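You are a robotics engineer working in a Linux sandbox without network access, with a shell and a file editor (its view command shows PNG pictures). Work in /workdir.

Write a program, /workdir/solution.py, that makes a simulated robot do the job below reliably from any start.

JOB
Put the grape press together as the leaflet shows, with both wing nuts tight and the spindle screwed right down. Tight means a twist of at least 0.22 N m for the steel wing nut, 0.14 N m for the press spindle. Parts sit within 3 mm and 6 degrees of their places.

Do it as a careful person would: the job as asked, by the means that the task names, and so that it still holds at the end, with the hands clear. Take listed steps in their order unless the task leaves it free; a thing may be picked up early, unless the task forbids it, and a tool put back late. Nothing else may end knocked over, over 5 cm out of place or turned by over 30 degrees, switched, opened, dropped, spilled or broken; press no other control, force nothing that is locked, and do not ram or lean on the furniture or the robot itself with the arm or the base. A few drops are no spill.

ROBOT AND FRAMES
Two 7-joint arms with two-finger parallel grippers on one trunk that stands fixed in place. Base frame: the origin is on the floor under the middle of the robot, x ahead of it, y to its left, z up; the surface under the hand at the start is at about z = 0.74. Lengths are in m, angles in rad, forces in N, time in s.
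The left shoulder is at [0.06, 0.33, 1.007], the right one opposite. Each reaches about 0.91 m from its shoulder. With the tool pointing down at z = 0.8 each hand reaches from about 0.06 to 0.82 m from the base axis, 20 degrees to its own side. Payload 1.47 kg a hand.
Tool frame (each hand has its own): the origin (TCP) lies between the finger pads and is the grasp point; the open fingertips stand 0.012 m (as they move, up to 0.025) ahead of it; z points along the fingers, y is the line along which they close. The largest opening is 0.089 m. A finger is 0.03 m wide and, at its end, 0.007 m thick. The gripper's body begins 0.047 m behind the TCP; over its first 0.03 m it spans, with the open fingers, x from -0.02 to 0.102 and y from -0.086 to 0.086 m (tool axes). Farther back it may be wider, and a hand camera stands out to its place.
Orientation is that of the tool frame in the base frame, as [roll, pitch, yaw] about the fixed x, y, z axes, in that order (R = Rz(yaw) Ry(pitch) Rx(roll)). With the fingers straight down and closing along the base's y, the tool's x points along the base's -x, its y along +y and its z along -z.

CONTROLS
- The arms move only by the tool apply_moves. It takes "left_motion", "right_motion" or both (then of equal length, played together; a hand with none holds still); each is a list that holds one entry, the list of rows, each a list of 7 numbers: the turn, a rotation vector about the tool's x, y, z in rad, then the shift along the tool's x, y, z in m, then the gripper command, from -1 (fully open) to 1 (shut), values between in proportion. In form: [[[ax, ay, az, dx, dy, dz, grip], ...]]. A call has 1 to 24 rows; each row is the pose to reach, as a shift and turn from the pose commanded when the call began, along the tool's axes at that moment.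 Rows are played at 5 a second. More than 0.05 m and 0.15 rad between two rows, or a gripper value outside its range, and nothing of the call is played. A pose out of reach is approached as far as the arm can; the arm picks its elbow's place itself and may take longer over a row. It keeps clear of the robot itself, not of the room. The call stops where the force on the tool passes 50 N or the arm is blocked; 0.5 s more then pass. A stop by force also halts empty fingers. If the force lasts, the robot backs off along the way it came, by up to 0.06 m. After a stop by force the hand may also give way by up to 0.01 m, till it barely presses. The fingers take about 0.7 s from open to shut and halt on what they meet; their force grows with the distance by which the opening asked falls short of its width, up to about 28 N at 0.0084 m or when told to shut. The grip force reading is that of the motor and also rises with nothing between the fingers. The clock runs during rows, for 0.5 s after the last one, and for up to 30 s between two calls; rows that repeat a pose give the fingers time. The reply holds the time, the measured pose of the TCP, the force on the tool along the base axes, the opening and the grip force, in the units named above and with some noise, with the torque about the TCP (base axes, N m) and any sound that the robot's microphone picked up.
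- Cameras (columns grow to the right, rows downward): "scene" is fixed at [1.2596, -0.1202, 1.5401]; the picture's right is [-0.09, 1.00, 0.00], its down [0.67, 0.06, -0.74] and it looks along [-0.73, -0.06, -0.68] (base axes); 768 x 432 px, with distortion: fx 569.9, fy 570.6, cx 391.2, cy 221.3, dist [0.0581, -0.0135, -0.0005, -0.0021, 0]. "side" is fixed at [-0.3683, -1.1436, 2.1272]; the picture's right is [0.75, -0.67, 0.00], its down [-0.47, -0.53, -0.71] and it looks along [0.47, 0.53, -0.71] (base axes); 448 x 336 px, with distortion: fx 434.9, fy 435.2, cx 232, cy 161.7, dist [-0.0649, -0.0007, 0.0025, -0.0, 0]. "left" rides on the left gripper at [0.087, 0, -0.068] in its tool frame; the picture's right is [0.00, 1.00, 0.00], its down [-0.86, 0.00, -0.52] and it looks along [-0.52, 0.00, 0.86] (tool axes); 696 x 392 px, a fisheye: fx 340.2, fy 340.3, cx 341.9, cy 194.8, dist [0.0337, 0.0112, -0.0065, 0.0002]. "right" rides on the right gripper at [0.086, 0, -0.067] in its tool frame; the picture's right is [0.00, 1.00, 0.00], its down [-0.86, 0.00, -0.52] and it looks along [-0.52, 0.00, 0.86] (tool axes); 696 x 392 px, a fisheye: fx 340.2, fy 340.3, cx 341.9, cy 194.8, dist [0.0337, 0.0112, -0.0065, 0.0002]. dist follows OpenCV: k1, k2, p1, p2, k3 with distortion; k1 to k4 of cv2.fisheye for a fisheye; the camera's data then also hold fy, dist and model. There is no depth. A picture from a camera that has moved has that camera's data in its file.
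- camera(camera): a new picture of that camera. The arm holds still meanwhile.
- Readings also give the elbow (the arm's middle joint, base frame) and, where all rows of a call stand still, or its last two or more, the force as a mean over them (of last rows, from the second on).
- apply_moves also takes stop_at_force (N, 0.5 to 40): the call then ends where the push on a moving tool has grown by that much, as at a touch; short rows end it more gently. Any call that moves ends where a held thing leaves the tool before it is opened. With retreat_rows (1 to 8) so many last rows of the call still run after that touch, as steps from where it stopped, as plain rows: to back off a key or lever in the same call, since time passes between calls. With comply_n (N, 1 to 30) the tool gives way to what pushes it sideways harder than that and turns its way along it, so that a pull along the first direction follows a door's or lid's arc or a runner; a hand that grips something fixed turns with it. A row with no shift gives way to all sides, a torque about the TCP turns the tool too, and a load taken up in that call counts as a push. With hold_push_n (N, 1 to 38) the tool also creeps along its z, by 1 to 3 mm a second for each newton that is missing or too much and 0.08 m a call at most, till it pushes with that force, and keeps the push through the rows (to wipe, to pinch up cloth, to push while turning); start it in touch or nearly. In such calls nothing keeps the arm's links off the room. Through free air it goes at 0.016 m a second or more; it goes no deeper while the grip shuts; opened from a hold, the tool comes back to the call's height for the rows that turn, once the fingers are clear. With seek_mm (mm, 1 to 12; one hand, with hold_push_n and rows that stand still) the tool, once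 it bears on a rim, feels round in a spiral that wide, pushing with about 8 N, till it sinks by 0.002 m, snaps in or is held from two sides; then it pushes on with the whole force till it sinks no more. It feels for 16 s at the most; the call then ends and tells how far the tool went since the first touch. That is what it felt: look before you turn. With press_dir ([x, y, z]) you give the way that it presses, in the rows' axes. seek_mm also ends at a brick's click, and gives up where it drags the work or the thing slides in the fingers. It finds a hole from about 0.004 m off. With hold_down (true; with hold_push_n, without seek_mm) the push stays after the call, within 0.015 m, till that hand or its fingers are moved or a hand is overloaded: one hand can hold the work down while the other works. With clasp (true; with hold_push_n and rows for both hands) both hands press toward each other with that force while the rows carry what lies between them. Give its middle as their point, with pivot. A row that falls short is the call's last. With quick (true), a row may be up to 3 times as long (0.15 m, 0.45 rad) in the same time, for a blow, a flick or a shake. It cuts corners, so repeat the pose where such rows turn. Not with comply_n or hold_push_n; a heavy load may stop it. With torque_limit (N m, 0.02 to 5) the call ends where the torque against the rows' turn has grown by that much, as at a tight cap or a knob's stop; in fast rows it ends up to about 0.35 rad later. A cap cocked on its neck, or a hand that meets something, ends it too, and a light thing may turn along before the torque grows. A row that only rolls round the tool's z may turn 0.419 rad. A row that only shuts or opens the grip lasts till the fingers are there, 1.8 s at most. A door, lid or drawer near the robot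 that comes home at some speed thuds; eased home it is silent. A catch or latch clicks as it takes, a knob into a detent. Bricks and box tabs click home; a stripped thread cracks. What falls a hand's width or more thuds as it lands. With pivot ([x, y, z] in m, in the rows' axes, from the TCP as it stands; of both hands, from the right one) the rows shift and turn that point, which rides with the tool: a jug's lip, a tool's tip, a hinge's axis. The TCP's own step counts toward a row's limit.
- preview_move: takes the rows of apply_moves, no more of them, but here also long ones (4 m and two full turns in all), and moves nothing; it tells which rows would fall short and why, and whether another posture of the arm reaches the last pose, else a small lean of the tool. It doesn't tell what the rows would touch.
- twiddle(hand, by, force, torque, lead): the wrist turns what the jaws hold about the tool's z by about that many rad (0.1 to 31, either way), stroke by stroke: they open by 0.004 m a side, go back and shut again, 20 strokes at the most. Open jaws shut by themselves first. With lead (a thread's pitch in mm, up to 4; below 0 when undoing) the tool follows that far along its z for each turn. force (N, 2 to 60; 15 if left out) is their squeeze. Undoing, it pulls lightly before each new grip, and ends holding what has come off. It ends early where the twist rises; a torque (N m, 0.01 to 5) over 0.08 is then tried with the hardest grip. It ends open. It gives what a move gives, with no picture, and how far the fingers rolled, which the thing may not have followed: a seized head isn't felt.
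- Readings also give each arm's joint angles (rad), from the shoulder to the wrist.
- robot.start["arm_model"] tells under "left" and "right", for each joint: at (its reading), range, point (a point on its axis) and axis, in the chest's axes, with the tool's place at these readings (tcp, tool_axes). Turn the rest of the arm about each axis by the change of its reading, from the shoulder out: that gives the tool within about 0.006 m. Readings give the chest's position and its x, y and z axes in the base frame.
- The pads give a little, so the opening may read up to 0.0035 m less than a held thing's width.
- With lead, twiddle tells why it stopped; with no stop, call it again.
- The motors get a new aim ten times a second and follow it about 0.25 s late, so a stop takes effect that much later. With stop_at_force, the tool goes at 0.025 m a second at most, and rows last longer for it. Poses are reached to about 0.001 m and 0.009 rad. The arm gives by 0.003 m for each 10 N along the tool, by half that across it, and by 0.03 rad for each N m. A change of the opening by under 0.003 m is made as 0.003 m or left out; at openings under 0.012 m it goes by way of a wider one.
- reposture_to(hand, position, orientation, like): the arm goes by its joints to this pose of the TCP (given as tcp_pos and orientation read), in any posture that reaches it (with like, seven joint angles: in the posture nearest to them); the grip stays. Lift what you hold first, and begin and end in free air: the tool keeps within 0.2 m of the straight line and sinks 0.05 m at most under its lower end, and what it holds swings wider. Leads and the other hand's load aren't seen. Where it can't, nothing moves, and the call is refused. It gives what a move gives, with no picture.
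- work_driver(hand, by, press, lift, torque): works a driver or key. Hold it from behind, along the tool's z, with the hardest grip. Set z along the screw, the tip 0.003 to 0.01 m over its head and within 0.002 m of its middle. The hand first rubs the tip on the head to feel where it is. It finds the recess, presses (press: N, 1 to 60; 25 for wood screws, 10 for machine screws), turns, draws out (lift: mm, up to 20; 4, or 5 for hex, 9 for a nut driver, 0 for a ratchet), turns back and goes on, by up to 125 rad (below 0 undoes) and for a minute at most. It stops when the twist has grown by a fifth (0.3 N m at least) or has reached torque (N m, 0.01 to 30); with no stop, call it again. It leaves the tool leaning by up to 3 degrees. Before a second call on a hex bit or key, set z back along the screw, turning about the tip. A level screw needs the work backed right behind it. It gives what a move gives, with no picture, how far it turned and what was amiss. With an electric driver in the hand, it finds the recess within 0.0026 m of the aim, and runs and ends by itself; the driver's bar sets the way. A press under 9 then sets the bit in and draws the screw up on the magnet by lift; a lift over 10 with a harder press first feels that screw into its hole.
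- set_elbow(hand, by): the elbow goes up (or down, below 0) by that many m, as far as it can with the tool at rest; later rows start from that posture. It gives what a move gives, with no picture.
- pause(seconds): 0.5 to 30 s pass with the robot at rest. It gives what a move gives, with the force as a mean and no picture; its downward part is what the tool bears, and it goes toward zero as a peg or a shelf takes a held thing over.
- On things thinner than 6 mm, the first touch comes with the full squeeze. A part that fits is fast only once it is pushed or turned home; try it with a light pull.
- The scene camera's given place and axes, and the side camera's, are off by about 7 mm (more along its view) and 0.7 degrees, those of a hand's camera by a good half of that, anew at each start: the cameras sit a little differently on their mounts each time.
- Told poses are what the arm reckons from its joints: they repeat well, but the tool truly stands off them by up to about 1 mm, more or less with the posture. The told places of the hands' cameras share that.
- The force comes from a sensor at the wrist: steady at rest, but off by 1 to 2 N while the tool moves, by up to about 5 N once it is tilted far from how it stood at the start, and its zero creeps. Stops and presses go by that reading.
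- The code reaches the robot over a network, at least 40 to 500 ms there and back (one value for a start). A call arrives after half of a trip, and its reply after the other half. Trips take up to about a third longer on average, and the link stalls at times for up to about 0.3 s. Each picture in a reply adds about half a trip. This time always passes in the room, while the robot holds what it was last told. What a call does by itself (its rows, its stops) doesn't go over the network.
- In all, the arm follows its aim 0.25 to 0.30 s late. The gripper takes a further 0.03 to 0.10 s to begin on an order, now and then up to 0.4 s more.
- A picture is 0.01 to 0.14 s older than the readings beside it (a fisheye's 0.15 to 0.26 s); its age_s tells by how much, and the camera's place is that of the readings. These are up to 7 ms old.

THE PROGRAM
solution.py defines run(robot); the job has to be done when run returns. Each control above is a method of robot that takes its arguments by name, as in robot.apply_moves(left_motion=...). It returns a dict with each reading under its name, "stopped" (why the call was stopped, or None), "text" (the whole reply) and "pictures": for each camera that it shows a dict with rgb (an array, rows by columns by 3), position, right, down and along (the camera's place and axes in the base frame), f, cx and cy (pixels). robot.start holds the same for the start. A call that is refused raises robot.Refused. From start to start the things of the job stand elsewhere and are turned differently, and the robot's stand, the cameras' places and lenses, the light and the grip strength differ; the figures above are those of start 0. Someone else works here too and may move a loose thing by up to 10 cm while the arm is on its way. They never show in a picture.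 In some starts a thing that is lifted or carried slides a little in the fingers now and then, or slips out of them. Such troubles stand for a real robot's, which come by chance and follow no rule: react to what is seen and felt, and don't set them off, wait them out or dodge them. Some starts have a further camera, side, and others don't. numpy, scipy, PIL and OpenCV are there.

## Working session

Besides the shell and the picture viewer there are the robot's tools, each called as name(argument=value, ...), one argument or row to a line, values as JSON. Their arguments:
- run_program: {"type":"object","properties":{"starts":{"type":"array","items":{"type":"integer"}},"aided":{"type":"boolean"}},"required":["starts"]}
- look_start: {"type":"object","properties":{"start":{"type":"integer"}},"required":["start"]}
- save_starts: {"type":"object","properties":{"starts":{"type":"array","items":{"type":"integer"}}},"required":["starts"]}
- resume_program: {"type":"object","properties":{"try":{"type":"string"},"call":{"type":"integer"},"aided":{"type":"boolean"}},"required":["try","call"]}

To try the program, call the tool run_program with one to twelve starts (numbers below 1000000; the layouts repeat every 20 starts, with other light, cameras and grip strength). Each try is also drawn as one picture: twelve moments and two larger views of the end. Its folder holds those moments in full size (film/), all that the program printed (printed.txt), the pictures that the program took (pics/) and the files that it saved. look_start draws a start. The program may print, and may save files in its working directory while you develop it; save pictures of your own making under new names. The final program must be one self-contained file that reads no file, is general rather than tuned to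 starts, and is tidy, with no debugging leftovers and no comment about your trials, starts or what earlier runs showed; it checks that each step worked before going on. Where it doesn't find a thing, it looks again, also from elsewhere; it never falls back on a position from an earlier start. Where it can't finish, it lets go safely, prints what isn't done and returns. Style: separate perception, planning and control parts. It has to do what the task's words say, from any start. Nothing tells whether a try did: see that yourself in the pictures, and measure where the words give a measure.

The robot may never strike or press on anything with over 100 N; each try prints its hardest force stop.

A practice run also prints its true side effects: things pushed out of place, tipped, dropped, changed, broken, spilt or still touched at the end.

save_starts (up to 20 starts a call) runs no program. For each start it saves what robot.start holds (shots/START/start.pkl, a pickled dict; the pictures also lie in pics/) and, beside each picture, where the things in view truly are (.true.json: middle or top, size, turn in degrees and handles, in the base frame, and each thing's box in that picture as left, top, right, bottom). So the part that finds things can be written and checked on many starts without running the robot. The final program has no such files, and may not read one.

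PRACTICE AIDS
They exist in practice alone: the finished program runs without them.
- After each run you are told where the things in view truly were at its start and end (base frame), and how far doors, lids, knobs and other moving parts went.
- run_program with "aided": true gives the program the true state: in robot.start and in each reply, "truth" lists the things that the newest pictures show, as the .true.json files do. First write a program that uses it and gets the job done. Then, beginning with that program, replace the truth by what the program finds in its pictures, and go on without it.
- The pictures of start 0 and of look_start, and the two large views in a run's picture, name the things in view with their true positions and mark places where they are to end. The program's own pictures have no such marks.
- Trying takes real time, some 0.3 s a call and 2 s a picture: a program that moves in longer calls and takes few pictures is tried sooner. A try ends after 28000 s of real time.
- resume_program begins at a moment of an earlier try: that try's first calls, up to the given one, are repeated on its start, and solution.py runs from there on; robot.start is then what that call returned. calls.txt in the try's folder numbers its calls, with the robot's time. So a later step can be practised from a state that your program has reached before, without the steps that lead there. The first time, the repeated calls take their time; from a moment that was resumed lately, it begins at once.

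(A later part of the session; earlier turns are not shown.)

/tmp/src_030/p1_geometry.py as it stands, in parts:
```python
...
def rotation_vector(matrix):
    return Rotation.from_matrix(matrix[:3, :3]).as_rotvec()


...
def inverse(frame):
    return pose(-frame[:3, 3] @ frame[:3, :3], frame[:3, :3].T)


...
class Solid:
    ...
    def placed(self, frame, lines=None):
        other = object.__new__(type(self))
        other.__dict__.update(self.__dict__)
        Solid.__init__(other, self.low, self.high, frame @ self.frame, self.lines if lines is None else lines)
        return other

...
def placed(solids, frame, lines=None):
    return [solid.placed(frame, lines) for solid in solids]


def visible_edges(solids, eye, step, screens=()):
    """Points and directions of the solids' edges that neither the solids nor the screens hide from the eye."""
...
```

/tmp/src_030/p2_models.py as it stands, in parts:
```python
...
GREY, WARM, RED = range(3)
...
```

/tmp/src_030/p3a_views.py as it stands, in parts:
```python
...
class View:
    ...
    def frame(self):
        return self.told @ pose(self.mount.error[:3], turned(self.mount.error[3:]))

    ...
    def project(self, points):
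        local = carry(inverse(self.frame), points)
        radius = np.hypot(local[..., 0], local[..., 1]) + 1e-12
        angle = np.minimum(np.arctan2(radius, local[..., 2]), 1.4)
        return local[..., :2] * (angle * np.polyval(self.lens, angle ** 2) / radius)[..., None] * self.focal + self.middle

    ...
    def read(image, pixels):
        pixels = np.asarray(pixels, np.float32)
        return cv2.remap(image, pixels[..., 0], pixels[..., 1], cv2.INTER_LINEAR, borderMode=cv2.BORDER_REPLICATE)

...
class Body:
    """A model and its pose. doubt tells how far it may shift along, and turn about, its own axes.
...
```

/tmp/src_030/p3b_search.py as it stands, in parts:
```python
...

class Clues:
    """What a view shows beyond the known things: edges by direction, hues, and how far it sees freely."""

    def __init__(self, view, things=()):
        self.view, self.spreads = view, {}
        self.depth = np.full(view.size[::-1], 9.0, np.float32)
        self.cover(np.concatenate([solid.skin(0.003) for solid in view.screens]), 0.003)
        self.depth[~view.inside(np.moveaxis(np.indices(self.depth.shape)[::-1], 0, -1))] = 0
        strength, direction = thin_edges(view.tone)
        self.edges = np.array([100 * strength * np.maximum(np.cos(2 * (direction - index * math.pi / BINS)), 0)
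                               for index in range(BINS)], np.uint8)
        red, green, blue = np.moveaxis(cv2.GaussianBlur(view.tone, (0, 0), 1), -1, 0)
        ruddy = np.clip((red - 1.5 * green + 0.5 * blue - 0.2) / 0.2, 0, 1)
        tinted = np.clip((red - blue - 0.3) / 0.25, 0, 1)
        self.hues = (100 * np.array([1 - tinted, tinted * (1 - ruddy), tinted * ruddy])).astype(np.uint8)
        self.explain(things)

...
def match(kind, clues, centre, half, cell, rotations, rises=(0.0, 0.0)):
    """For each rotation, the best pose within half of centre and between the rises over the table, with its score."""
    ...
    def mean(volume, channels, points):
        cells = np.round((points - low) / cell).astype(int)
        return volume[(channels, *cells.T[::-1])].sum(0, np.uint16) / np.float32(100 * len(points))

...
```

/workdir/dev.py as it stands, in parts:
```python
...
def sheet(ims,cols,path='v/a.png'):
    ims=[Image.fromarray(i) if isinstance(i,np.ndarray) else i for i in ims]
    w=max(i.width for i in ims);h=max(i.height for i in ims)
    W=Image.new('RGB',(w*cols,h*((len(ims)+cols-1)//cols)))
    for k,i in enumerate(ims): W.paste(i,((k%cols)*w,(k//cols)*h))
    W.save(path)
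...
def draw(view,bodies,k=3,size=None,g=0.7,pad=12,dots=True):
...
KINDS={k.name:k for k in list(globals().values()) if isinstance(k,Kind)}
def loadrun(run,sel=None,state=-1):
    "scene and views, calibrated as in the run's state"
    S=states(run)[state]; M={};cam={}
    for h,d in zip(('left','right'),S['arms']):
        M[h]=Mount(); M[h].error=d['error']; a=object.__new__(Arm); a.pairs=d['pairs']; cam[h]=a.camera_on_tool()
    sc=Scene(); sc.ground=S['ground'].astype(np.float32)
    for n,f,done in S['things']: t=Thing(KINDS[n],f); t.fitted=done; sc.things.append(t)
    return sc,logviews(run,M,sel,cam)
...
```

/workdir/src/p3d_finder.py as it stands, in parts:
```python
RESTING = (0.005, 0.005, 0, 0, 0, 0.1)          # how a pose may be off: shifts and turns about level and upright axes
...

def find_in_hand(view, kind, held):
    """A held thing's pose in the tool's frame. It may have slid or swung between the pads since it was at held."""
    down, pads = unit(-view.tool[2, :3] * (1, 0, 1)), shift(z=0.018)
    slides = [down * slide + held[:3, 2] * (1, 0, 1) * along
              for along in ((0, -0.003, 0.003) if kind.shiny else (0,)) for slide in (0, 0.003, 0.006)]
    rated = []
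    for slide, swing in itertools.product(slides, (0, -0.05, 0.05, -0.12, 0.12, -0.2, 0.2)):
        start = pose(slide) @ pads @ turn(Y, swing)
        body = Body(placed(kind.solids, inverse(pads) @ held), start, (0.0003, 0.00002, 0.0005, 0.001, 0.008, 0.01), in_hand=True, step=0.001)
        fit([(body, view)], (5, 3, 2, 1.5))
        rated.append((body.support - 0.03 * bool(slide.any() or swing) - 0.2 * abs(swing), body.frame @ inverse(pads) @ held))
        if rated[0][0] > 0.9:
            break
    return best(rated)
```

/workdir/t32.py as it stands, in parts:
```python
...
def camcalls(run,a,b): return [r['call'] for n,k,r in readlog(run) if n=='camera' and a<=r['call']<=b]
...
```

```bash
cd /workdir; cp src/p3d_finder.py /tmp/p3d_old.py; python3 - <<'EOF'
p='src/p3b_search.py'; s=open(p).read()
s=s.replace('''class Clues:
    """What''','''def hues_of(tone):
    """For each hue, how much each pixel has of it."""
    red, green, blue = np.moveaxis(cv2.GaussianBlur(tone, (0, 0), 1), -1, 0)
    ruddy = np.clip((red - 1.5 * green + 0.5 * blue - 0.2) / 0.2, 0, 1)
    tinted = np.clip((red - blue - 0.3) / 0.25, 0, 1)
    return np.array([1 - tinted, tinted * (1 - ruddy), tinted * ruddy])


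class Clues:
    """What''')
s=s.replace('''        red, green, blue = np.moveaxis(cv2.GaussianBlur(view.tone, (0, 0), 1), -1, 0)
        ruddy = np.clip((red - 1.5 * green + 0.5 * blue - 0.2) / 0.2, 0, 1)
        tinted = np.clip((red - blue - 0.3) / 0.25, 0, 1)
        self.hues = (100 * np.array([1 - tinted, tinted * (1 - ruddy), tinted * ruddy])).astype(np.uint8)
''','''        self.hues = (100 * hues_of(view.tone)).astype(np.uint8)
''')
open(p,'w').write(s)
p='src/p3d_finder.py'; s=open(p).read()
s=s.replace('''    rated = []
    for slide, swing in itertools.product(slides, (0, -0.05, 0.05, -0.12, 0.12, -0.2, 0.2)):''','''    hue, rated = hues_of(view.tone)[kind.hue], []
    for slide, swing in itertools.product(slides, (0, -0.05, 0.05, -0.12, 0.12, -0.2, 0.2)):''')
s=s.replace('''        rated.append((body.support - 0.03 * bool(slide.any() or swing) - 0.2 * abs(swing), body.frame @ inverse(pads) @ held))
        if rated[0][0] > 0.9:
            break
''','''        frame = body.frame @ inverse(pads) @ held
        stray = 0.0 if kind.hue == GREY else stray_share(view, hue, placed(kind.solids, view.tool @ frame))
        rated.append((body.support - 1.5 * stray - 0.03 * bool(slide.any() or swing) - 0.2 * abs(swing), frame))
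        if rated[0][0] > 0.9 and stray < 0.02:
            break
''')
s=s.replace('''def find_in_hand(view, kind, held):''','''def stray_share(view, hue, solids):
    """What share of the solids' rim has not their hue in the view: there, the edges are those of something behind."""
    points, _, inward = visible_edges(solids, view.eye, 0.001, view.screens)
    pixels = view.project(points + 0.002 * inward)
    return float(np.sum(view.read(hue, pixels[None])[0] < 0.4) / max(len(pixels), 1)) if len(pixels) else 1.0


def find_in_hand(view, kind, held):''')
open(p,'w').write(s)
EOF
cat > t61.py <<'EOF'
"in-hand fits on recorded first views"
from t32 import *
import re
ims=[]; rows=[]
for run in sorted(sum((glob.glob(f'runs/{a}*') for a in sys.argv[1:]),[])):
    L=open(run+'/notes.txt').read().splitlines(); cams=camcalls(run,0,9999); jobs=[]
    for i,l in enumerate(L):
        m=re.match(r'  take (.*) (left|right) grip (\d+) .* call (\d+)',l)
        if m and i+2<len(L) and 'in hand' in L[i+2] and KINDS[m[1]].hue!=GREY:
            old=[float(x) for x in re.findall(r'-?\d+\.\d*(?:e-?\d+)?',L[i+2])]
            jobs.append((KINDS[m[1]],int(m[3]),next(c for c in cams if c>int(m[4])),old))
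    sc,V=loadrun(run,[j[2] for j in jobs],0); out=[]
    for (k,gi,c,old),v in zip(jobs,V):
        g=k.grips[gi]; s,f=find_in_hand(v,k,inverse(g.tool)); d=1000*(f-inverse(g.tool))[:3,3]
        st=stray_share(v,hues_of(v.tone)[k.hue],placed(k.solids,v.tool@f)); out.append('%s%.2f/%.2f'%(k.name[0],s,st))
        if np.abs(d-old[1:4]).max()>1 or s<0.5:
            print('  DIFF',run[5:],c,k.name,gi,'old %.2f'%old[0],old[1:4],'new %.2f'%s,d.round(1),rotation_vector(f@g.tool).round(3),len(ims))
            ims.append(draw(v,[Body(k.solids,f,RESTING,in_hand=True)],size=260,pad=30))
    print(run[5:],' '.join(out),flush=True)
if ims: sheet(ims,5,'v/%s.png'%sys.argv[1][:3])
EOF
timeout 500 python3 t61.py 030 > /tmp/a.txt 2>&1 & cd /workdir; timeout 500 python3 t61.py 028 > /tmp/b.txt 2>&1; wait; cat /tmp/a.txt /tmp/b.txt
```

```text
  DIFF 030_start21 145 plate 1 old 0.90 [0.408, -0.072, -1.833] new 0.43 [ 0.4 -0.1 -1.8] [ 0.    -0.029  0.004] 0
  DIFF 030_start21 170 stave 1 old 0.93 [4.014, 0.023, 0.112] new 0.82 [-0.5 -0.  -0.8] [ 0.003 -0.01  -0.014] 1
  DIFF 030_start21 209 stave 1 old 0.97 [1.609, -0.014, 0.064] new 0.88 [ 0.1 -0.  -0.4] [ 0.    -0.004 -0.001] 2
  DIFF 030_start21 220 stave 1 old 0.75 [-3.48, -0.326, 1.332] new 0.74 [-2.8 -0.3  0.1] [ 0.004 -0.04  -0.002] 3
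  DIFF 030_start21 266 stave 1 old 0.93 [10.429, -0.059, 1.629] new 0.76 [0.1 0.  0.4] [ 0.001 -0.002 -0.006] 4
030_start21 p0.43/0.31 s0.96/0.00 s0.82/0.00 s0.88/0.00 s0.74/0.01 s0.98/0.00 s0.88/0.05 s0.90/0.01 s0.76/0.01 s0.88/0.05 s0.95/0.00 s0.79/0.04 s1.00/0.00 s0.78/0.11 c0.86/0.00 c0.90/0.00 y0.80/0.04
  DIFF 030_start22 66 plate 1 old 0.87 [1.035, 0.151, -1.66] new 0.49 [ 1.   0.2 -1.5] [-0.001 -0.023 -0.015] 5
  DIFF 030_start22 113 stave 0 old 0.91 [7.865, -0.003, -0.901] new 0.80 [-0.7 -0.  -0.1] [ 0.    -0.005  0.006] 6
  DIFF 030_start22 164 stave 1 old 0.90 [4.568, -0.311, 0.908] new 0.88 [0.8 0.  0.1] [-0.002  0.008  0.012] 7
030_start22 p0.49/0.26 s0.87/0.05 s0.92/0.04 s0.94/0.00 s0.80/0.05 s0.90/0.00 s0.97/0.02 s0.96/0.01 s0.88/0.00 s0.93/0.04 s0.99/0.00 s0.95/0.00 s0.89/0.00 c0.96/0.00 c0.91/0.00 y0.78/0.03
  DIFF 030_start29 65 plate 0 old 0.85 [-0.401, 0.007, -1.891] new 0.36 [-0.4 -0.  -1.9] [ 0.    -0.044 -0.   ] 8
  DIFF 030_start29 153 stave 1 old 0.97 [0.6, -0.162, 0.613] new 0.90 [-0.4 -0.1  0.1] [-0.    -0.013  0.008] 9
  DIFF 030_start29 262 yoke 0 old 0.79 [-0.161, 0.057, 1.413] new 0.60 [-0.2 -0.  -0.8] [-0.    -0.012  0.003] 10
030_start29 p0.36/0.33 s0.92/0.05 s0.95/0.03 s0.85/0.05 s0.91/0.05 s0.86/0.05 s0.88/0.05 s0.90/0.03 s0.93/0.03 s0.89/0.00 s0.88/0.04 s0.84/0.05 s0.95/0.01 c0.92/0.00 c0.94/0.00 y0.60/0.11
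  DIFF 030_start33 79 plate 0 old 0.93 [0.053, -0.066, -1.701] new 0.47 [ 0.  -0.  -1.7] [ 0.001 -0.018 -0.   ] 11
  DIFF 030_start33 115 stave 0 old 0.94 [0.688, 0.009, -0.115] new 0.95 [-1. -0.  4.] [ 0.    -0.013  0.014] 12
  DIFF 030_start33 150 stave 2 old 0.98 [-0.084, 0.013, -0.532] new 0.91 [-3.3 -0.   6.8] [ 0.001 -0.058  0.002] 13
  DIFF 030_start33 194 stave 0 old 0.94 [0.5, -0.047, -0.9] new 0.95 [-0.5 -0.1  0.6] [ 0.001 -0.007  0.006] 14
030_start33 p0.47/0.30 s0.91/0.05 s0.98/0.00 s0.95/0.00 s0.97/0.00 s0.89/0.04 s0.91/0.01 s0.97/0.02 s0.91/0.04 s0.98/0.00 s0.95/0.01 s0.99/0.00 s0.88/0.02 c0.93/0.00 c0.90/0.02 y0.71/0.08
  DIFF 030_start34 68 plate 0 old 0.92 [0.395, 0.134, -2.261] new 0.39 [ 0.4  0.1 -2.3] [-0.003 -0.018 -0.   ] 15
  DIFF 030_start34 138 stave 2 old 0.91 [1.515, 0.009, 0.821] new 0.91 [ 5.2 -0.  -1.2] [ 0.     0.064 -0.001] 16
  DIFF 030_start34 172 stave 0 old 0.94 [0.901, -0.031, -0.892] new 0.87 [-0.  -0.   0.5] [ 0.    -0.003 -0.004] 17
  DIFF 030_start34 184 stave 0 old 0.96 [0.744, -0.01, 0.726] new 0.96 [-0.6 -0.   3.3] [ 0.    -0.009  0.001] 18
  DIFF 030_start34 196 stave 0 old 0.91 [0.459, 0.013, -0.019] new 0.90 [-0.8  0.   2.1] [-0.    -0.005  0.006] 19
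  DIFF 030_start34 287 yoke 0 old 0.86 [0.116, 0.021, 1.048] new 0.80 [-0.2  0.   2.8] [ 0.    -0.044 -0.004] 20
030_start34 p0.39/0.36 s0.91/0.05 s0.93/0.03 s0.94/0.03 s0.90/0.05 s0.92/0.04 s0.91/0.01 s0.95/0.02 s0.89/0.00 s0.87/0.05 s0.96/0.00 s0.90/0.03 s0.93/0.02 c0.95/0.00 c0.89/0.00 y0.80/0.02
  DIFF 030_start35 63 plate 1 old 0.91 [0.625, 0.343, -1.977] new 0.50 [ 0.6  0.3 -1.9] [-0.001 -0.025 -0.025] 21
  DIFF 030_start35 87 stave 1 old 0.88 [8.804, 0.101, 6.061] new 0.78 [-0.2 -0.   0.5] [ 0.002 -0.002 -0.01 ] 22
  DIFF 030_start35 238 stave 1 old 0.99 [0.623, -0.077, 0.494] new 0.96 [ 1.4 -0.1 -0.8] [0.001 0.017 0.001] 23
030_start35 p0.50/0.27 s0.95/0.00 s0.78/0.01 s0.94/0.01 s0.97/0.01 s0.95/0.00 s0.87/0.05 s0.93/0.03 s0.95/0.00 s0.89/0.05 s0.99/0.00 s0.93/0.01 s0.96/0.00 s0.95/0.01 c0.89/0.00 c0.92/0.00 y0.79/0.01
  DIFF 028_start100 65 plate 1 old 0.89 [0.582, 0.031, -1.699] new 0.43 [ 0.6  0.  -1.7] [-0.    -0.025 -0.004] 0
  DIFF 028_start100 194 stave 0 old 0.83 [11.82, 0.047, -1.487] new 0.71 [10.6  0.1  1.8] [-0.002  0.132 -0.022] 1
028_start100 p0.43/0.31 s0.89/0.05 s0.91/0.06 s0.98/0.01 s0.90/0.06 s0.91/0.05 s0.90/0.05 s0.91/0.05 s0.97/0.00 s0.90/0.05 s0.99/0.01 s0.71/0.04 s0.88/0.07 c0.95/0.01 c0.93/0.00 y0.77/0.05
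  DIFF 028_start101 65 plate 1 old 0.96 [0.479, 0.043, -1.628] new 0.50 [ 0.4  0.1 -1.7] [-0.    -0.023 -0.005] 2
  DIFF 028_start101 197 stave 0 old 0.82 [-10.243, 0.027, 1.674] new 0.82 [-10.    0.    0.1] [-0.002 -0.125  0.02 ] 3
028_start101 p0.50/0.31 s0.98/0.00 s0.92/0.00 s0.96/0.01 s0.96/0.01 s0.94/0.04 s0.96/0.01 s0.98/0.01 s0.91/0.05 s0.99/0.00 s0.82/0.00 s0.95/0.02 s0.95/0.01 c0.92/0.00 c0.90/0.00 y0.78/0.05
  DIFF 028_start102 68 plate 1 old 0.89 [0.129, 0.002, -2.279] new 0.37 [ 0.1  0.  -2.5] [ 0.    -0.036 -0.002] 4
  DIFF 028_start102 137 stave 2 old 0.95 [0.69, -0.122, -0.634] new 0.86 [-0.2 -0.1  1.6] [ 0.    -0.004 -0.003] 5
028_start102 p0.37/0.35 s0.89/0.05 s0.87/0.07 s0.92/0.05 s0.91/0.06 s0.91/0.05 s0.86/0.05 s0.94/0.03 s0.94/0.00 s0.90/0.05 s0.93/0.03 s0.92/0.05 s0.91/0.05 c0.97/0.00 c0.99/0.00 y0.76/0.06
  DIFF 028_start103 68 plate 1 old 0.91 [-0.68, 0.137, 3.357] new 0.45 [-0.7  0.1  3.2] [-0.    -0.007 -0.01 ] 6
  DIFF 028_start103 138 stave 2 old 0.93 [0.525, -0.06, -0.792] new 0.91 [-0.2 -0.   0.5] [ 0.    -0.007 -0.001] 7
028_start103 p0.45/0.31 s0.91/0.05 s0.96/0.02 s0.95/0.01 s0.93/0.04 s0.87/0.04 s0.91/0.05 s0.91/0.03 s0.91/0.04 s0.97/0.00 s0.93/0.02 s0.95/0.01 s0.96/0.01 c0.95/0.00 c0.97/0.00 y0.81/0.04
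  DIFF 028_start104 68 plate 1 old 0.93 [0.084, -0.164, -0.981] new 0.48 [ 0.1 -0.1 -1. ] [ 0.001 -0.024  0.01 ] 8
  DIFF 028_start104 101 stave 0 old 0.94 [0.402, -0.029, 0.245] new 0.94 [-1.5 -0.   3.8] [ 0.001 -0.015 -0.016] 9
  DIFF 028_start104 135 stave 2 old 0.99 [0.499, -0.125, -0.268] new 0.90 [-0.3 -0.1  1.9] [-0.    -0.006 -0.008] 10
  DIFF 028_start104 205 stave 0 old 0.93 [-0.892, -0.026, 0.758] new 0.86 [-3.6  0.   5.4] [ 0.    -0.045 -0.014] 11
028_start104 p0.48/0.30 s0.93/0.03 s0.99/0.00 s0.94/0.01 s0.88/0.05 s0.91/0.05 s0.90/0.05 s0.97/0.01 s1.00/0.00 s0.89/0.03 s0.96/0.02 s0.93/0.02 s0.86/0.03 c0.97/0.00 c0.95/0.00 y0.84/0.05
  DIFF 028_start105 65 plate 3 old 0.90 [1.236, 0.271, -1.103] new 0.39 [ 1.8  0.2 -2.1] [-0.     0.002 -0.01 ] 12
  DIFF 028_start105 137 stave 2 old 0.95 [0.314, 0.287, -0.371] new 0.87 [-0.5  0.3  0.8] [-0.    -0.016  0.016] 13
  DIFF 028_start105 148 stave 1 old 0.94 [1.048, -0.205, -0.631] new 0.98 [ 0.3 -0.2  0.6] [ 0.    -0.001  0.014] 14
  DIFF 028_start105 160 stave 0 old 0.96 [0.985, 0.046, -0.806] new 0.91 [0.3 0.  0.4] [-0.    -0.002  0.021] 15
  DIFF 028_start105 211 stave 0 old 0.92 [1.419, 0.049, -0.365] new 0.90 [0.4 0.1 0.5] [-0.001 -0.007  0.022] 16
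028_start105 p0.39/0.33 s0.92/0.04 s0.97/0.01 s0.98/0.01 s0.92/0.05 s0.91/0.03 s0.87/0.05 s0.98/0.01 s0.91/0.05 s0.98/0.00 s0.97/0.00 s0.91/0.05 s0.90/0.03 c0.85/0.00 c0.91/0.00 c0.91/0.00 y0.69/0.02
  DIFF 028_start106 65 plate 0 old 0.92 [-0.246, 0.093, -1.87] new 0.40 [-0.3  0.1 -1.9] [-0.002 -0.017 -0.   ] 17
  DIFF 028_start106 112 stave 2 old 0.97 [-1.248, 0.511, 0.867] new 0.92 [-3.5  0.5  7.1] [-0.001 -0.06   0.032] 18
  DIFF 028_start106 257 yoke 0 old 0.90 [-0.572, 0.028, 0.713] new 0.74 [ 0.8 -0.   2.5] [-0.     0.006 -0.001] 19
028_start106 p0.40/0.35 s0.88/0.05 s0.91/0.04 s0.88/0.06 s0.92/0.00 s0.86/0.06 s0.91/0.05 s0.94/0.03 s0.88/0.05 s0.96/0.00 s0.90/0.04 s0.85/0.03 s0.92/0.01 c0.85/0.00 c0.85/0.00 y0.74/0.08
Traceback (most recent call last):
  File "/workdir/t61.py", line 12, in <module>
    sc,V=loadrun(run,[j[2] for j in jobs],0); out=[]
         ~~~~~~~^^^^^^^^^^^^^^^^^^^^^^^^^^^^
  File "/workdir/dev.py", line 107, in loadrun
    S=states(run)[state]; M={};cam={}
      ~~~~~~~~~~~^^^^^^^
IndexError: list index out of range
```

View /workdir/v/030.png

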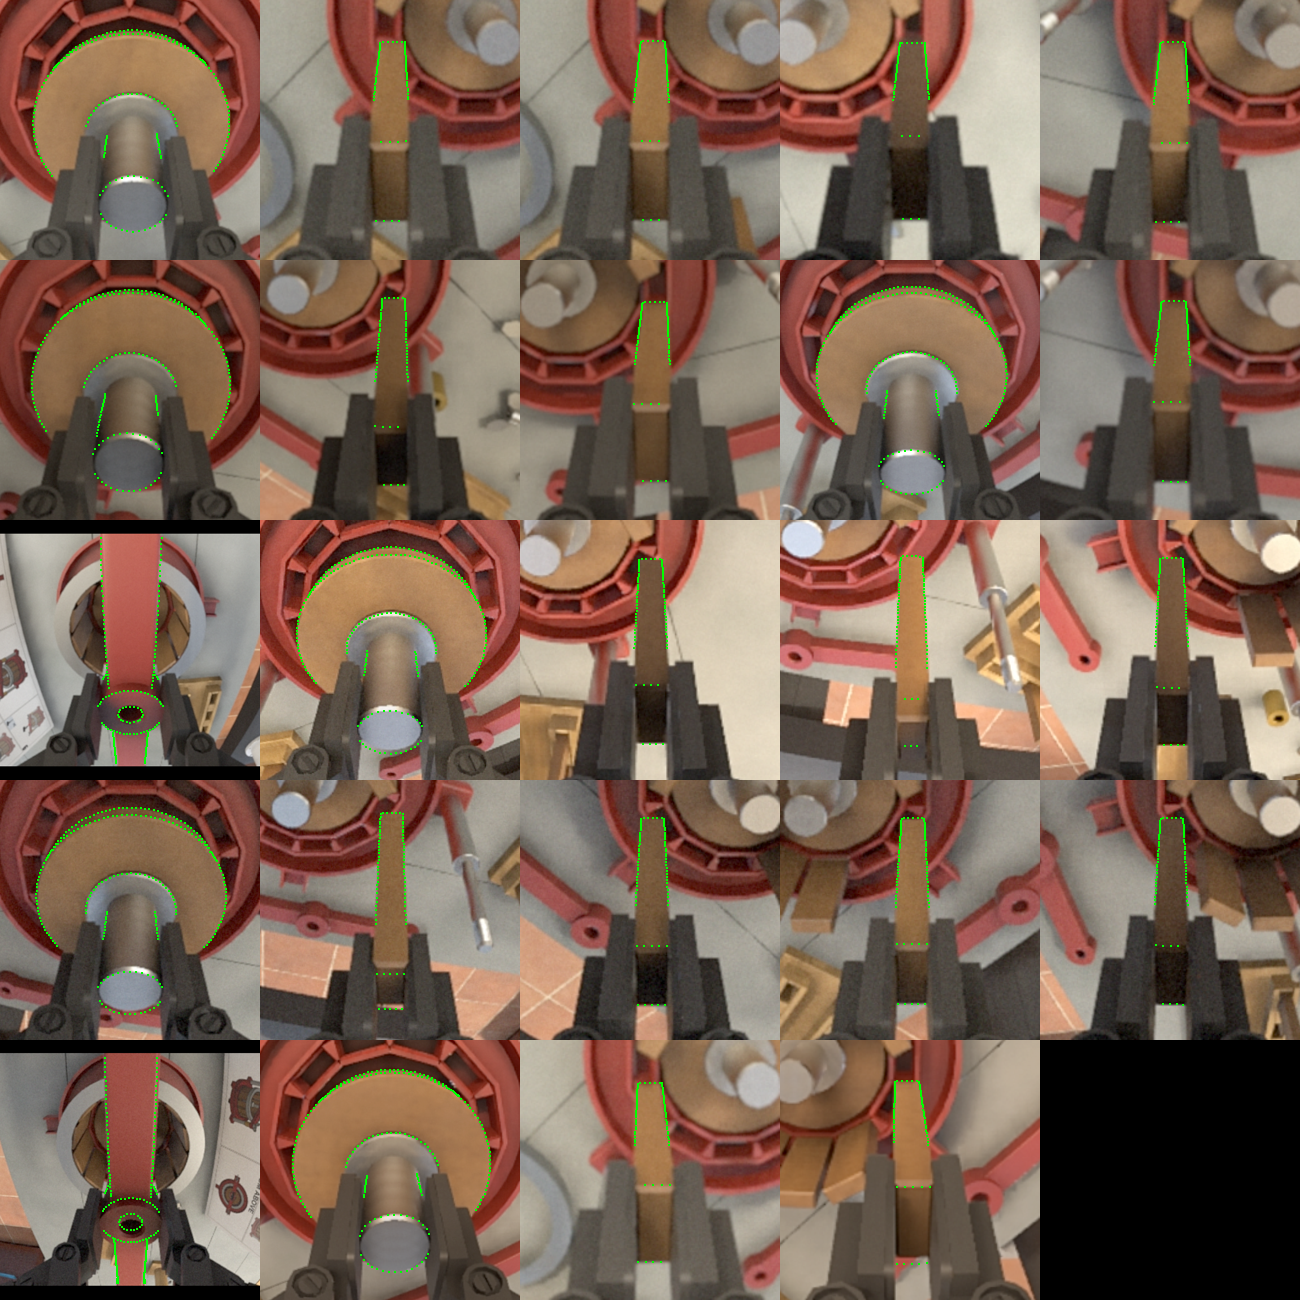

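```bash
cd /workdir; python3 - <<'EOF'
p='src/p3d_finder.py'; s=open(p).read()
s=s.replace('''def stray_share(view, hue, solids):
    """What share of the solids' rim has not their hue in the view: there, the edges are those of something behind."""
    points, _, inward = visible_edges(solids, view.eye, 0.001, view.screens)
    pixels = view.project(points + 0.002 * inward)
    return float(np.sum(view.read(hue, pixels[None])[0] < 0.4) / max(len(pixels), 1)) if len(pixels) else 1.0
''','''def rim_share(view, layer, solids):
    """What share of the solids' rim lies where a layer of the view is set."""
    points, _, inward = visible_edges(solids, view.eye, 0.001, view.screens)
    return float(np.mean(view.read(layer, view.project(points + 0.0015 * inward)[None]) > 0.5)) if len(points) else 0.0
''')
s=s.replace('''    """A held thing's pose in the tool's frame. It may have slid or swung between the pads since it was at held."""''',
'''    """A held thing's pose in the tool's frame. It may have slid or swung between the pads since it was at held.

    Where the outline of a wooden thing is red inside, it has caught on the edges of the base behind it.
    """''')
s=s.replace("hue, rated = hues_of(view.tone)[kind.hue], []","red, rated = hues_of(view.tone)[RED], []")
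s=s.replace("stray = 0.0 if kind.hue == GREY else stray_share(view, hue, placed(kind.solids, view.tool @ frame))","stray = rim_share(view, red, placed(kind.solids, view.tool @ frame)) if kind.hue == WARM else 0.0")
s=s.replace("body.support - 1.5 * stray","body.support - 2 * stray")
open(p,'w').write(s)
s=open('t61.py').read().replace("stray_share(v,hues_of(v.tone)[k.hue],","rim_share(v,hues_of(v.tone)[RED],").replace("KINDS[m[1]].hue!=GREY","KINDS[m[1]].hue==WARM").replace("    sc,V=loadrun","    if not jobs: continue\n    sc,V=loadrun"); open('t61.py','w').write(s)
EOF
timeout 500 python3 t61.py 030 > /tmp/a.txt 2>&1 & cd /workdir; timeout 500 python3 t61.py 028 > /tmp/b.txt 2>&1; wait; cat /tmp/a.txt /tmp/b.txt
```

```text
  DIFF 030_start21 170 stave 1 old 0.93 [4.014, 0.023, 0.112] new 0.82 [-0.5 -0.  -0.8] [ 0.003 -0.01  -0.014] 0
  DIFF 030_start21 209 stave 1 old 0.97 [1.609, -0.014, 0.064] new 0.83 [ 0.1 -0.  -0.4] [ 0.    -0.004 -0.001] 1
  DIFF 030_start21 220 stave 1 old 0.75 [-3.48, -0.326, 1.332] new 0.60 [-10.3  -0.1   3.1] [ 0.003 -0.12  -0.004] 2
  DIFF 030_start21 266 stave 1 old 0.93 [10.429, -0.059, 1.629] new 0.74 [0.1 0.  0.4] [ 0.001 -0.002 -0.006] 3
  DIFF 030_start21 341 stave 1 old 0.95 [0.965, 0.063, -0.127] new 0.83 [-4.2  0.2  5.1] [-0.002 -0.044  0.001] 4
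030_start21 p0.90/0.00 s0.96/0.00 s0.82/0.00 s0.83/0.03 s0.60/0.01 s0.98/0.00 s0.93/0.01 s0.91/0.01 s0.74/0.01 s0.96/0.00 s0.94/0.01 s0.85/0.00 s1.00/0.00 s0.83/0.00 c0.86/0.00 c0.90/0.00
  DIFF 030_start22 113 stave 0 old 0.91 [7.865, -0.003, -0.901] new 0.84 [-0.7 -0.  -0.1] [ 0.    -0.005  0.006] 5
  DIFF 030_start22 164 stave 1 old 0.90 [4.568, -0.311, 0.908] new 0.86 [0.8 0.  0.1] [-0.002  0.008  0.012] 6
030_start22 p0.88/0.00 s0.94/0.01 s0.94/0.02 s0.94/0.00 s0.84/0.02 s0.89/0.01 s1.00/0.00 s0.95/0.01 s0.86/0.01 s0.99/0.00 s0.97/0.01 s0.95/0.00 s0.89/0.00 c0.96/0.00 c0.91/0.00
  DIFF 030_start29 153 stave 1 old 0.97 [0.6, -0.162, 0.613] new 0.93 [-0.4 -0.1  0.1] [-0.    -0.013  0.008] 7
030_start29 p0.86/0.00 s0.99/0.01 s0.96/0.02 s0.90/0.01 s0.98/0.00 s0.92/0.00 s0.96/0.00 s0.93/0.01 s0.97/0.00 s0.84/0.03 s0.94/0.00 s0.92/0.00 s0.96/0.00 c0.92/0.00 c0.94/0.00
  DIFF 030_start33 115 stave 0 old 0.94 [0.688, 0.009, -0.115] new 0.92 [-1.7  0.   4.7] [-0.    -0.017  0.014] 8
  DIFF 030_start33 183 stave 1 old 0.97 [1.784, -0.028, 0.202] new 0.95 [-0.1 -0.1  2.3] [-0.002 -0.002  0.012] 9
  DIFF 030_start33 194 stave 0 old 0.94 [0.5, -0.047, -0.9] new 0.97 [-0.5 -0.1  0.6] [ 0.001 -0.007  0.006] 10
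030_start33 p0.93/0.00 s0.97/0.01 s0.98/0.00 s0.92/0.01 s0.97/0.00 s0.92/0.01 s0.97/0.01 s0.96/0.02 s0.96/0.01 s0.95/0.01 s0.97/0.00 s0.99/0.00 s0.89/0.01 c0.93/0.00 c0.92/0.00
  DIFF 030_start34 161 stave 1 old 0.90 [1.344, -0.002, -0.061] new 0.89 [-1.1  0.   3.8] [-0.001  0.003 -0.   ] 11
  DIFF 030_start34 172 stave 0 old 0.94 [0.901, -0.031, -0.892] new 0.95 [-0.  -0.   0.5] [ 0.    -0.003 -0.004] 12
  DIFF 030_start34 196 stave 0 old 0.91 [0.459, 0.013, -0.019] new 0.93 [-0.8  0.   1.2] [-0.    -0.016  0.005] 13
030_start34 p0.92/0.00 s0.97/0.01 s0.94/0.01 s0.98/0.00 s0.96/0.01 s0.99/0.00 s0.91/0.00 s0.95/0.01 s0.89/0.00 s0.95/0.00 s0.95/0.00 s0.93/0.00 s0.96/0.00 c0.95/0.00 c0.89/0.00
  DIFF 030_start35 87 stave 1 old 0.88 [8.804, 0.101, 6.061] new 0.78 [-0.2 -0.   0.5] [ 0.002 -0.002 -0.01 ] 14
030_start35 p0.91/0.00 s0.95/0.00 s0.78/0.01 s0.90/0.03 s0.90/0.04 s0.94/0.01 s0.93/0.01 s0.96/0.01 s0.91/0.00 s0.96/0.01 s0.95/0.00 s0.93/0.01 s0.96/0.00 s0.96/0.00 c0.89/0.00 c0.92/0.00
028_start100 p0.89/0.00 s0.97/0.00 s0.97/0.01 s0.99/0.00 s0.95/0.02 s0.98/0.00 s0.98/0.00 s0.90/0.03 s0.97/0.00 s0.97/0.00 s1.00/0.00 s0.80/0.00 s0.97/0.01 c0.96/0.00 c0.93/0.00
  DIFF 028_start101 197 stave 0 old 0.82 [-10.243, 0.027, 1.674] new 0.82 [-10.    0.    0.1] [-0.002 -0.125  0.02 ] 0
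  DIFF 028_start101 212 stave 1 old 0.98 [1.422, 0.146, 0.525] new 0.95 [-0.3  0.1  0. ] [-0.001 -0.01  -0.004] 1
028_start101 p0.96/0.00 s0.98/0.00 s0.89/0.01 s0.88/0.05 s0.97/0.00 s0.98/0.01 s0.97/0.00 s0.93/0.03 s0.99/0.00 s0.99/0.00 s0.82/0.00 s0.95/0.00 s0.96/0.00 c0.92/0.00 c0.90/0.00
028_start102 p0.89/0.00 s0.96/0.01 s0.90/0.04 s0.97/0.01 s0.96/0.02 s0.99/0.00 s0.95/0.00 s0.93/0.01 s0.89/0.03 s0.98/0.00 s0.98/0.00 s0.99/0.00 s0.98/0.00 c0.97/0.00 c0.99/0.00
  DIFF 028_start103 138 stave 2 old 0.93 [0.525, -0.06, -0.792] new 0.98 [-0.2 -0.   0.5] [ 0.    -0.007 -0.001] 2
028_start103 p0.91/0.00 s0.99/0.00 s0.96/0.01 s0.95/0.01 s1.00/0.00 s0.93/0.00 s0.98/0.00 s0.85/0.03 s0.93/0.02 s0.91/0.01 s0.94/0.01 s0.97/0.00 s0.98/0.00 c0.95/0.00 c0.97/0.00
028_start104 p0.94/0.00 s0.97/0.00 s0.96/0.01 s0.94/0.00 s0.94/0.01 s0.98/0.00 s0.98/0.01 s0.92/0.01 s0.99/0.01 s0.94/0.00 s0.98/0.01 s0.96/0.00 s0.93/0.00 c0.97/0.00 c0.95/0.00
  DIFF 028_start105 148 stave 1 old 0.94 [1.048, -0.205, -0.631] new 0.97 [ 0.3 -0.2  0.6] [ 0.    -0.001  0.014] 3
  DIFF 028_start105 160 stave 0 old 0.96 [0.985, 0.046, -0.806] new 0.97 [0.3 0.  0.4] [-0.    -0.002  0.021] 4
028_start105 p0.90/0.00 s0.98/0.00 s0.99/0.00 s0.98/0.01 s0.99/0.00 s0.95/0.01 s0.95/0.00 s0.97/0.01 s0.97/0.01 s0.96/0.01 s0.97/0.00 s0.99/0.00 s0.92/0.00 c0.85/0.00 c0.91/0.00 c0.91/0.00
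028_start106 p0.92/0.00 s0.96/0.00 s0.96/0.01 s0.90/0.03 s0.96/0.01 s0.89/0.03 s0.98/0.00 s0.95/0.01 s0.96/0.00 s0.89/0.01 s0.96/0.00 s0.89/0.00 s0.94/0.00 c0.85/0.00 c0.85/0.00
```

```bash
cd /workdir; python3 - <<'EOF'
p='src/p3d_finder.py'; s=open(p).read()
s=s.replace("points + 0.0015 * inward","points + 0.002 * inward")
s=s.replace("stray = rim_share(view, red, placed(kind.solids, view.tool @ frame)) if kind.hue == WARM else 0.0","stray = max(rim_share(view, red, placed(kind.solids, view.tool @ frame)) - 0.025, 0) if kind.hue == WARM else 0")
s=s.replace("body.support - 2 * stray","body.support - 3 * stray").replace("stray < 0.02","not stray")
open(p,'w').write(s)
EOF
timeout 500 python3 t61.py 030 > /tmp/a.txt 2>&1 & cd /workdir; timeout 500 python3 t61.py 028 025 > /tmp/b.txt 2>&1; wait; grep -h DIFF /tmp/a.txt /tmp/b.txt; tail -3 /tmp/b.txt | cut -c1-200
```

```text
  DIFF 030_start21 170 stave 1 old 0.93 [4.014, 0.023, 0.112] new 0.82 [-0.5 -0.  -0.8] [ 0.003 -0.01  -0.014] 0
  DIFF 030_start21 209 stave 1 old 0.97 [1.609, -0.014, 0.064] new 0.88 [ 0.1 -0.  -0.4] [ 0.    -0.004 -0.001] 1
  DIFF 030_start21 220 stave 1 old 0.75 [-3.48, -0.326, 1.332] new 0.76 [-2.8 -0.3  0.1] [ 0.004 -0.04  -0.002] 2
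  DIFF 030_start21 266 stave 1 old 0.93 [10.429, -0.059, 1.629] new 0.77 [0.1 0.  0.4] [ 0.001 -0.002 -0.006] 3
  DIFF 030_start21 341 stave 1 old 0.95 [0.965, 0.063, -0.127] new 0.83 [-4.2  0.2  5.1] [-0.002 -0.044  0.001] 4
  DIFF 030_start22 113 stave 0 old 0.91 [7.865, -0.003, -0.901] new 0.88 [-0.7 -0.  -0.1] [ 0.    -0.005  0.006] 5
  DIFF 030_start22 164 stave 1 old 0.90 [4.568, -0.311, 0.908] new 0.88 [0.8 0.  0.1] [-0.002  0.008  0.012] 6
  DIFF 030_start29 153 stave 1 old 0.97 [0.6, -0.162, 0.613] new 0.94 [-0.4 -0.1  0.1] [-0.    -0.013  0.008] 7
  DIFF 030_start33 194 stave 0 old 0.94 [0.5, -0.047, -0.9] new 0.97 [-0.5 -0.1  0.6] [ 0.001 -0.007  0.006] 8
  DIFF 030_start34 172 stave 0 old 0.94 [0.901, -0.031, -0.892] new 0.95 [-0.  -0.   0.5] [ 0.    -0.003 -0.004] 9
  DIFF 030_start35 87 stave 1 old 0.88 [8.804, 0.101, 6.061] new 0.79 [-0.2 -0.   0.5] [ 0.002 -0.002 -0.01 ] 10
  DIFF 030_start35 238 stave 1 old 0.99 [0.623, -0.077, 0.494] new 0.96 [ 1.4 -0.1 -0.8] [0.001 0.017 0.001] 11
  DIFF 025_start12 194 stave 0 old 0.93 [-0.42, -0.003, -0.772] new 0.99 [-1.2 -0.   1.1] [ 0.    -0.016  0.003] 0
  DIFF 025_start13 125 stave 0 old 0.92 [0.357, -0.037, -0.254] new 0.92 [-2.5 -0.  -0.4] [ 0.    -0.036  0.01 ] 1
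  DIFF 025_start13 182 stave 0 old 0.97 [-0.866, -0.071, -1.789] new 0.94 [-1.8 -0.1 -0.1] [ 0.001 -0.02  -0.006] 2
  DIFF 025_start13 204 stave 0 old 0.89 [1.756, 0.037, 0.137] new 0.87 [0.8 0.  2.4] [-0.     0.011  0.016] 3
  DIFF 028_start101 197 stave 0 old 0.82 [-10.243, 0.027, 1.674] new 0.82 [-10.    0.    0.1] [-0.002 -0.125  0.02 ] 4
  DIFF 028_start103 138 stave 2 old 0.93 [0.525, -0.06, -0.792] new 0.98 [-0.2 -0.   0.5] [ 0.    -0.007 -0.001] 5
  DIFF 028_start105 148 stave 1 old 0.94 [1.048, -0.205, -0.631] new 0.99 [ 0.3 -0.2  0.6] [ 0.    -0.001  0.014] 6
  DIFF 028_start105 160 stave 0 old 0.96 [0.985, 0.046, -0.806] new 0.98 [0.3 0.  0.4] [-0.    -0.002  0.021] 7
  DIFF 028_start105 160 stave 0 old 0.96 [0.985, 0.046, -0.806] new 0.98 [0.3 0.  0.4] [-0.    -0.002  0.021] 7
028_start105 p0.90/0.00 s0.98/0.00 s0.99/0.00 s0.99/0.00 s0.99/0.00 s0.96/0.00 s0.95/0.00 s0.99/0.00 s0.98/0.00 s0.98/0.00 s0.97/0.00 s0.99/0.00 s0.92/0.00 c0.85/0.00 c0.91/0.00 c0.91/0.00
028_start106 p0.92/0.00 s0.96/0.00 s0.98/0.01 s0.96/0.01 s0.97/0.00 s0.94/0.01 s0.98/0.00 s0.98/0.00 s0.96/0.00 s0.96/0.01 s0.96/0.00 s0.89/0.00 s0.94/0.00 c0.85/0.00 c0.85/0.00
```

```bash
cd /workdir; sed -n 228,275p runs/030_start22/notes.txt | cut -c1-170; echo; grep -B8 -A8 TROUBLE runs/030_start34/notes.txt | cut -c1-170; echo; grep -B5 -A5 TROUBLE runs/030_start33/notes.txt | cut -c1-170; grep -n "take wing\|drag\|located wing" runs/030_start21/notes.txt | cut -c1-170
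```

```text
      twist 0.18 j7 0.42 w 0.0040
      twist 0.27 j7 0.49 w 0.0040
      twist 0.32 j7 0.52 w 0.0040
      twist 0.35 j7 0.55 w 0.0044
    seated? 0.61 [0.499 0.116 0.203] [ 0.002 -0.001  2.642]
  located spindle 0.46 [ 0.584 -0.51   0.746] up [0.362 0.925 0.119] was [ 0.584 -0.51   0.746] t 1289.6
  take spindle right grip False cost 1.8 rating 0.57 moved [0. 0. 0.] t 1304.5 j3 -0.0 call 557
    pinch gap -0.0006 width 0.0164 [ 0.02 -0.32  1.74]
TROUBLE the fingers did not get hold of the spindle call 559 
  located spindle 0.47 [ 0.581 -0.501  0.746] up [0.356 0.927 0.118] was [ 0.584 -0.51   0.746] t 1332.1
  take spindle right grip False cost 2.2 rating 0.69 moved [0. 0. 0.] t 1352.3 j3 -0.6 call 571
    pinch gap -0.0003 width 0.0408 [-0.21  0.85  0.3 ]
    in hand 0.73 [-1.932  0.074  1.446] [-0.     0.006  0.007]
    set down gap 0.0000 [-0.9  1.2 -1.8]
  located spindle 0.37 [0.585 0.195 0.75 ] up [-0.  1. -0.] was [0.584 0.196 0.75 ] t 1400.8
  take spindle left grip 2 cost 7.7 rating 0.42 moved [0. 0. 0.] t 1417.2 j3 0.2 call 591
    pinch gap -0.0003 width 0.0196 [-0.84 -0.47  0.48]
    in hand 0.78 [-3.655  0.607 -0.601] [0.    0.042 0.009]
    set down gap -0.0003 [-0.3 -0.3 -1. ]
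  located spindle 0.42 [0.6   0.234 0.75 ] up [0. 1. 0.] was [0.599 0.23  0.75 ] t 1450.1
  take spindle right grip 0 cost 3.7 rating 0.54 moved [0. 0. 0.] t 1469.8 j3 2.2 call 610
    pinch gap 0.0000 width 0.0196 [-1.93  2.89 -0.2 ]
  [614] apply_moves stopped in row 10 (right hand): the held thing left the tool; the comm 
TROUBLE the spindle slipped out of the fingers call 614 
  carrier rack 0.44 [-1.714  0.188  0.   ]
  located spindle 0.48 [0.646 0.185 0.75 ] up [-0.  1. -0.] was [0.624 0.042 0.892] t 1506.5
  located spindle 0.44 [0.645 0.184 0.75 ] up [-0.  1.  0.] was [0.646 0.185 0.75 ] t 1545.3
  take spindle left grip 3 cost 8.1 rating 0.50 moved [0. 0. 0.] t 1563.5 j3 0.4 call 635
    pinch gap -0.0001 width 0.0196 [-0.5  -0.21  0.39]
    in hand 0.66 [-2.953  0.404  0.933] [ 0.    -0.059 -0.006]
    set down gap -0.0001 [-0.7 -0.5 -1.2]
  located spindle 0.42 [0.549 0.276 0.75 ] up [-0.  1. -0.] was [0.55  0.278 0.75 ] t 1594.1
  take spindle right grip 0 cost 3.8 rating 0.57 moved [0. 0. 0.] t 1614.3 j3 0.6 call 654
    pinch gap -0.0000 width 0.0196 [-1.11  1.87 -1.19]
    in hand 0.81 [ 0.699  0.174 -1.245] [-0.     0.022  0.005]
    base 0.81 [ 0.127  0.077 -0.014]
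    lowered gap 0.0011 [0.7 0.2 2.6]
    seated? 0.59 [ 0.92   0.353 12.891] [ 0.002 -0.002  2.329]
    seated? 0.49 [-0.333 -0.067 13.821] [-0.002 -0.001  0.37 ]
    seated? 0.60 [ 0.21  -0.612 11.05 ] [0.003 0.003 0.187]
    seated? 0.51 [-0.032 -0.286 10.932] [-0.001  0.001  0.227]
    stroke h 0.0110 w 0.0140 [2.1 1.1 0.3] [ 0.05 -0.06  0.02] j7 1.19 True
    stroke h 0.0105 w 0.0140 [ 2.5 -1.3 -0.1] [ 0.08 -0.01  0.02] j7 1.13 True
    stroke h 0.0093 w 0.0140 [ 2.7  0.  -0.1] [-0.04  0.03  0.03] j7 1.13 True
    stroke h 0.0080 w 0.0140 [ 3.1  0.4 -0.4] [0.03 0.07 0.03] j7 1.14 True
    stroke h 0.0068 w 0.0140 [-0.3  0.3  0.4] [-0.01 -0.07  0.03] j7 1.13 True
    stroke h 0.0055 w 0.0140 [0.5 0.5 0.5] [-0.07  0.06 -0.03] j7 1.14 True
    stroke h 0.0043 w 0.0140 [0.1 0.4 0.3] [0. 0. 0.] j7 1.14 True

  [259] apply_moves stopped in row 7 (right hand): the force on the tool changed by as muc 
    lowered gap 0.0619 [ 0.1 -0.2 -0.6]
  [260] apply_moves stopped in row 2 (right hand): it sank and bears again, or is held fro {'the right tool went since the first touch': [-0.001, 0.0, -0.0608]}
    sought gap 0.0014 [ 0.06 -0.13  0.52]
    seated? 0.72 [-0.892 -0.186 -1.035] [ 0.001  0.002 -0.   ]
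  take yoke right grip 0 cost 0.3 rating 0.70 moved [0.009 0.205 0.   ] t 770.9 j3 0.8 call 265
    pinch gap 0.0001 width 0.0339 [-0.07 -0.37  0.3 ]
  [269] apply_moves stopped in row 1 (right hand): the held thing left the tool; the comma 
TROUBLE the yoke slipped out of the fingers call 269 
    re-park right [-0.916 -0.396  1.131  2.349  0.426  1.009  1.773]
  located yoke 0.60 [ 0.445 -0.223  0.74 ] up [ 0. -0.  1.] was [ 0.445 -0.222  0.768] t 809.4
  take yoke right grip 0 cost 0.4 rating 0.70 moved [ 0.154 -0.242  0.   ] t 815.4 j3 0.3 call 282
    pinch gap 0.0000 width 0.0339 [-0.83 -0.32  0.6 ]
    in hand 0.86 [0.116 0.021 1.048] [ 0.     0.03  -0.002]
    base 0.79 [-0.08   0.081  0.087]
    lowered gap 0.0005 [ 0.5 -0.5 -4.4]
    seated? 0.60 [ 0.288 -0.285 -0.001] [0.001 0.003 0.   ]

  stock wing nut 0.43 [ 0.617 -0.336  0.749] -0.82 [ 0.  1. -0.]
base [ 0.575 -0.05   0.74 ] 0.0006 [array([ 0.001,  0.002, -0.001, -0.002,  0.004, -0.   ]), array([-0.   ,  0.   , -0.004, -0.002, -0.002, -0.002])] t 161.8
  take plate left grip 0 cost 0.0 rating 0.73 moved [-0.328 -3.741  0.   ] t 183.1 j3 -0.3 call 60
    pinch gap -0.0000 width 0.0236 [-0.83  0.23  0.21]
  [64] apply_moves stopped in row 6 (left hand): the held thing left the tool; the comman 
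TROUBLE the plate slipped out of the fingers call 64 
  located plate 0.67 [0.555 0.352 0.74 ] up [0. 0. 1.] was [0.55  0.313 0.861] t 211.5
  take plate left grip 0 cost 0.0 rating 0.72 moved [-1.122 -0.02   0.   ] t 220.3 j3 -0.2 call 74
    pinch gap -0.0000 width 0.0239 [-0.36 -0.58  0.06]
    in hand 0.93 [ 0.053 -0.066 -1.701] [ 0.001 -0.018 -0.   ]
    base 0.90 [-0.473  0.234 -0.323]
--
    base 0.79 [ 0.016  0.788 -0.252]
    lowered gap 0.0003 [-0.4  1.3 -5.3]
    seated? 0.66 [-0.194 -0.17  -0.679] [-0.003 -0.004 -0.003]
  located wing nut 0.49 [ 0.749 -0.285  0.749] up [0.014 1.    0.019] was [ 0.75  -0.285  0.749] t 707.3
  take wing nut right grip 4 cost 5.4 rating 0.10 moved [ 6.915 -4.831 -0.   ] t 720.6 j3 0.9 call 282
TROUBLE the wing nut is not where it was call 282 
  located wing nut 0.48 [ 0.715 -0.327  0.749] up [-0.27   0.963  0.026] was [ 0.749 -0.285  0.749] t 742.9
  located wing nut 0.51 [ 0.617 -0.336  0.75 ] up [0.002 1.    0.013] was [ 0.617 -0.336  0.749] t 772.6
  take wing nut right grip 6 cost 10.1 rating 0.53 moved [-0.312 -0.124 -0.   ] t 785.1 j3 0.3 call 299
    pinch gap -0.0003 width 0.0479 [0.34 0.11 0.01]
    in hand 0.86 [-0.53   0.171  0.43 ] [0.    0.02  0.009]
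--
    pinch gap -0.0005 width 0.0471 [ 0.93  0.54 -0.02]
    in hand 0.81 [0.043 0.009 0.169] [-0.    -0.002  0.005]
    set down gap 0.0017 [-0.5 -0.8  4. ]
  take wing nut right grip 0 cost 0.0 rating 0.57 moved [ 0.28   1.092 -0.   ] t 832.5 j3 0.8 call 319
    pinch gap 0.0003 width 0.0042 [ 0.26  0.19 -0.06]
TROUBLE the wing nut slipped out of the fingers call 322 
  located wing nut 0.47 [0.41  0.033 0.74 ] up [-0.011  0.002  1.   ] was [0.409 0.031 0.768] t 868.0
  take wing nut right grip 0 cost 0.0 rating 0.59 moved [-0.406 -0.385 -0.   ] t 886.9 j3 0.7 call 337
    pinch gap 0.0007 width 0.0042 [ 0.22 -0.18  0.  ]
    in hand 1.00 [-0.238  0.004 -0.252] [ 0.    -0.001  0.016]
    base 0.81 [-0.236 -0.677  0.148]
187:  located wing nut 0.37 [ 0.667 -0.269  0.74 ] up [0.017 0.006 1.   ] was [ 0.667 -0.269  0.74 ] t 1037.1
188:  take wing nut right grip 2 cost 7.8 rating 0.49 moved [-0.415 -0.462 -0.   ] t 1052.8 j3 0.3 call 402
192:  take wing nut left grip 0 cost 0.9 rating 0.62 moved [-0.883  1.738 -0.   ] t 1079.3 j3 0.6 call 414
225:  located wing nut 0.42 [ 0.808 -0.358  0.75 ] up [ 0.019 -1.     0.01 ] was [ 0.809 -0.357  0.749] t 1281.5
226:  take wing nut right grip 17 cost 12.5 rating 0.49 moved [-0.111  0.001 -0.   ] t 1295.7 j3 0.4 call 533
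230:  take wing nut right grip 4 cost 5.6 rating 0.66 moved [ 3.078 -3.855 -0.   ] t 1320.6 j3 1.0 call 543
235:  take wing nut right grip 0 cost 0.0 rating 0.51 moved [-0.635 -0.162 -0.   ] t 1343.2 j3 0.7 call 553
```

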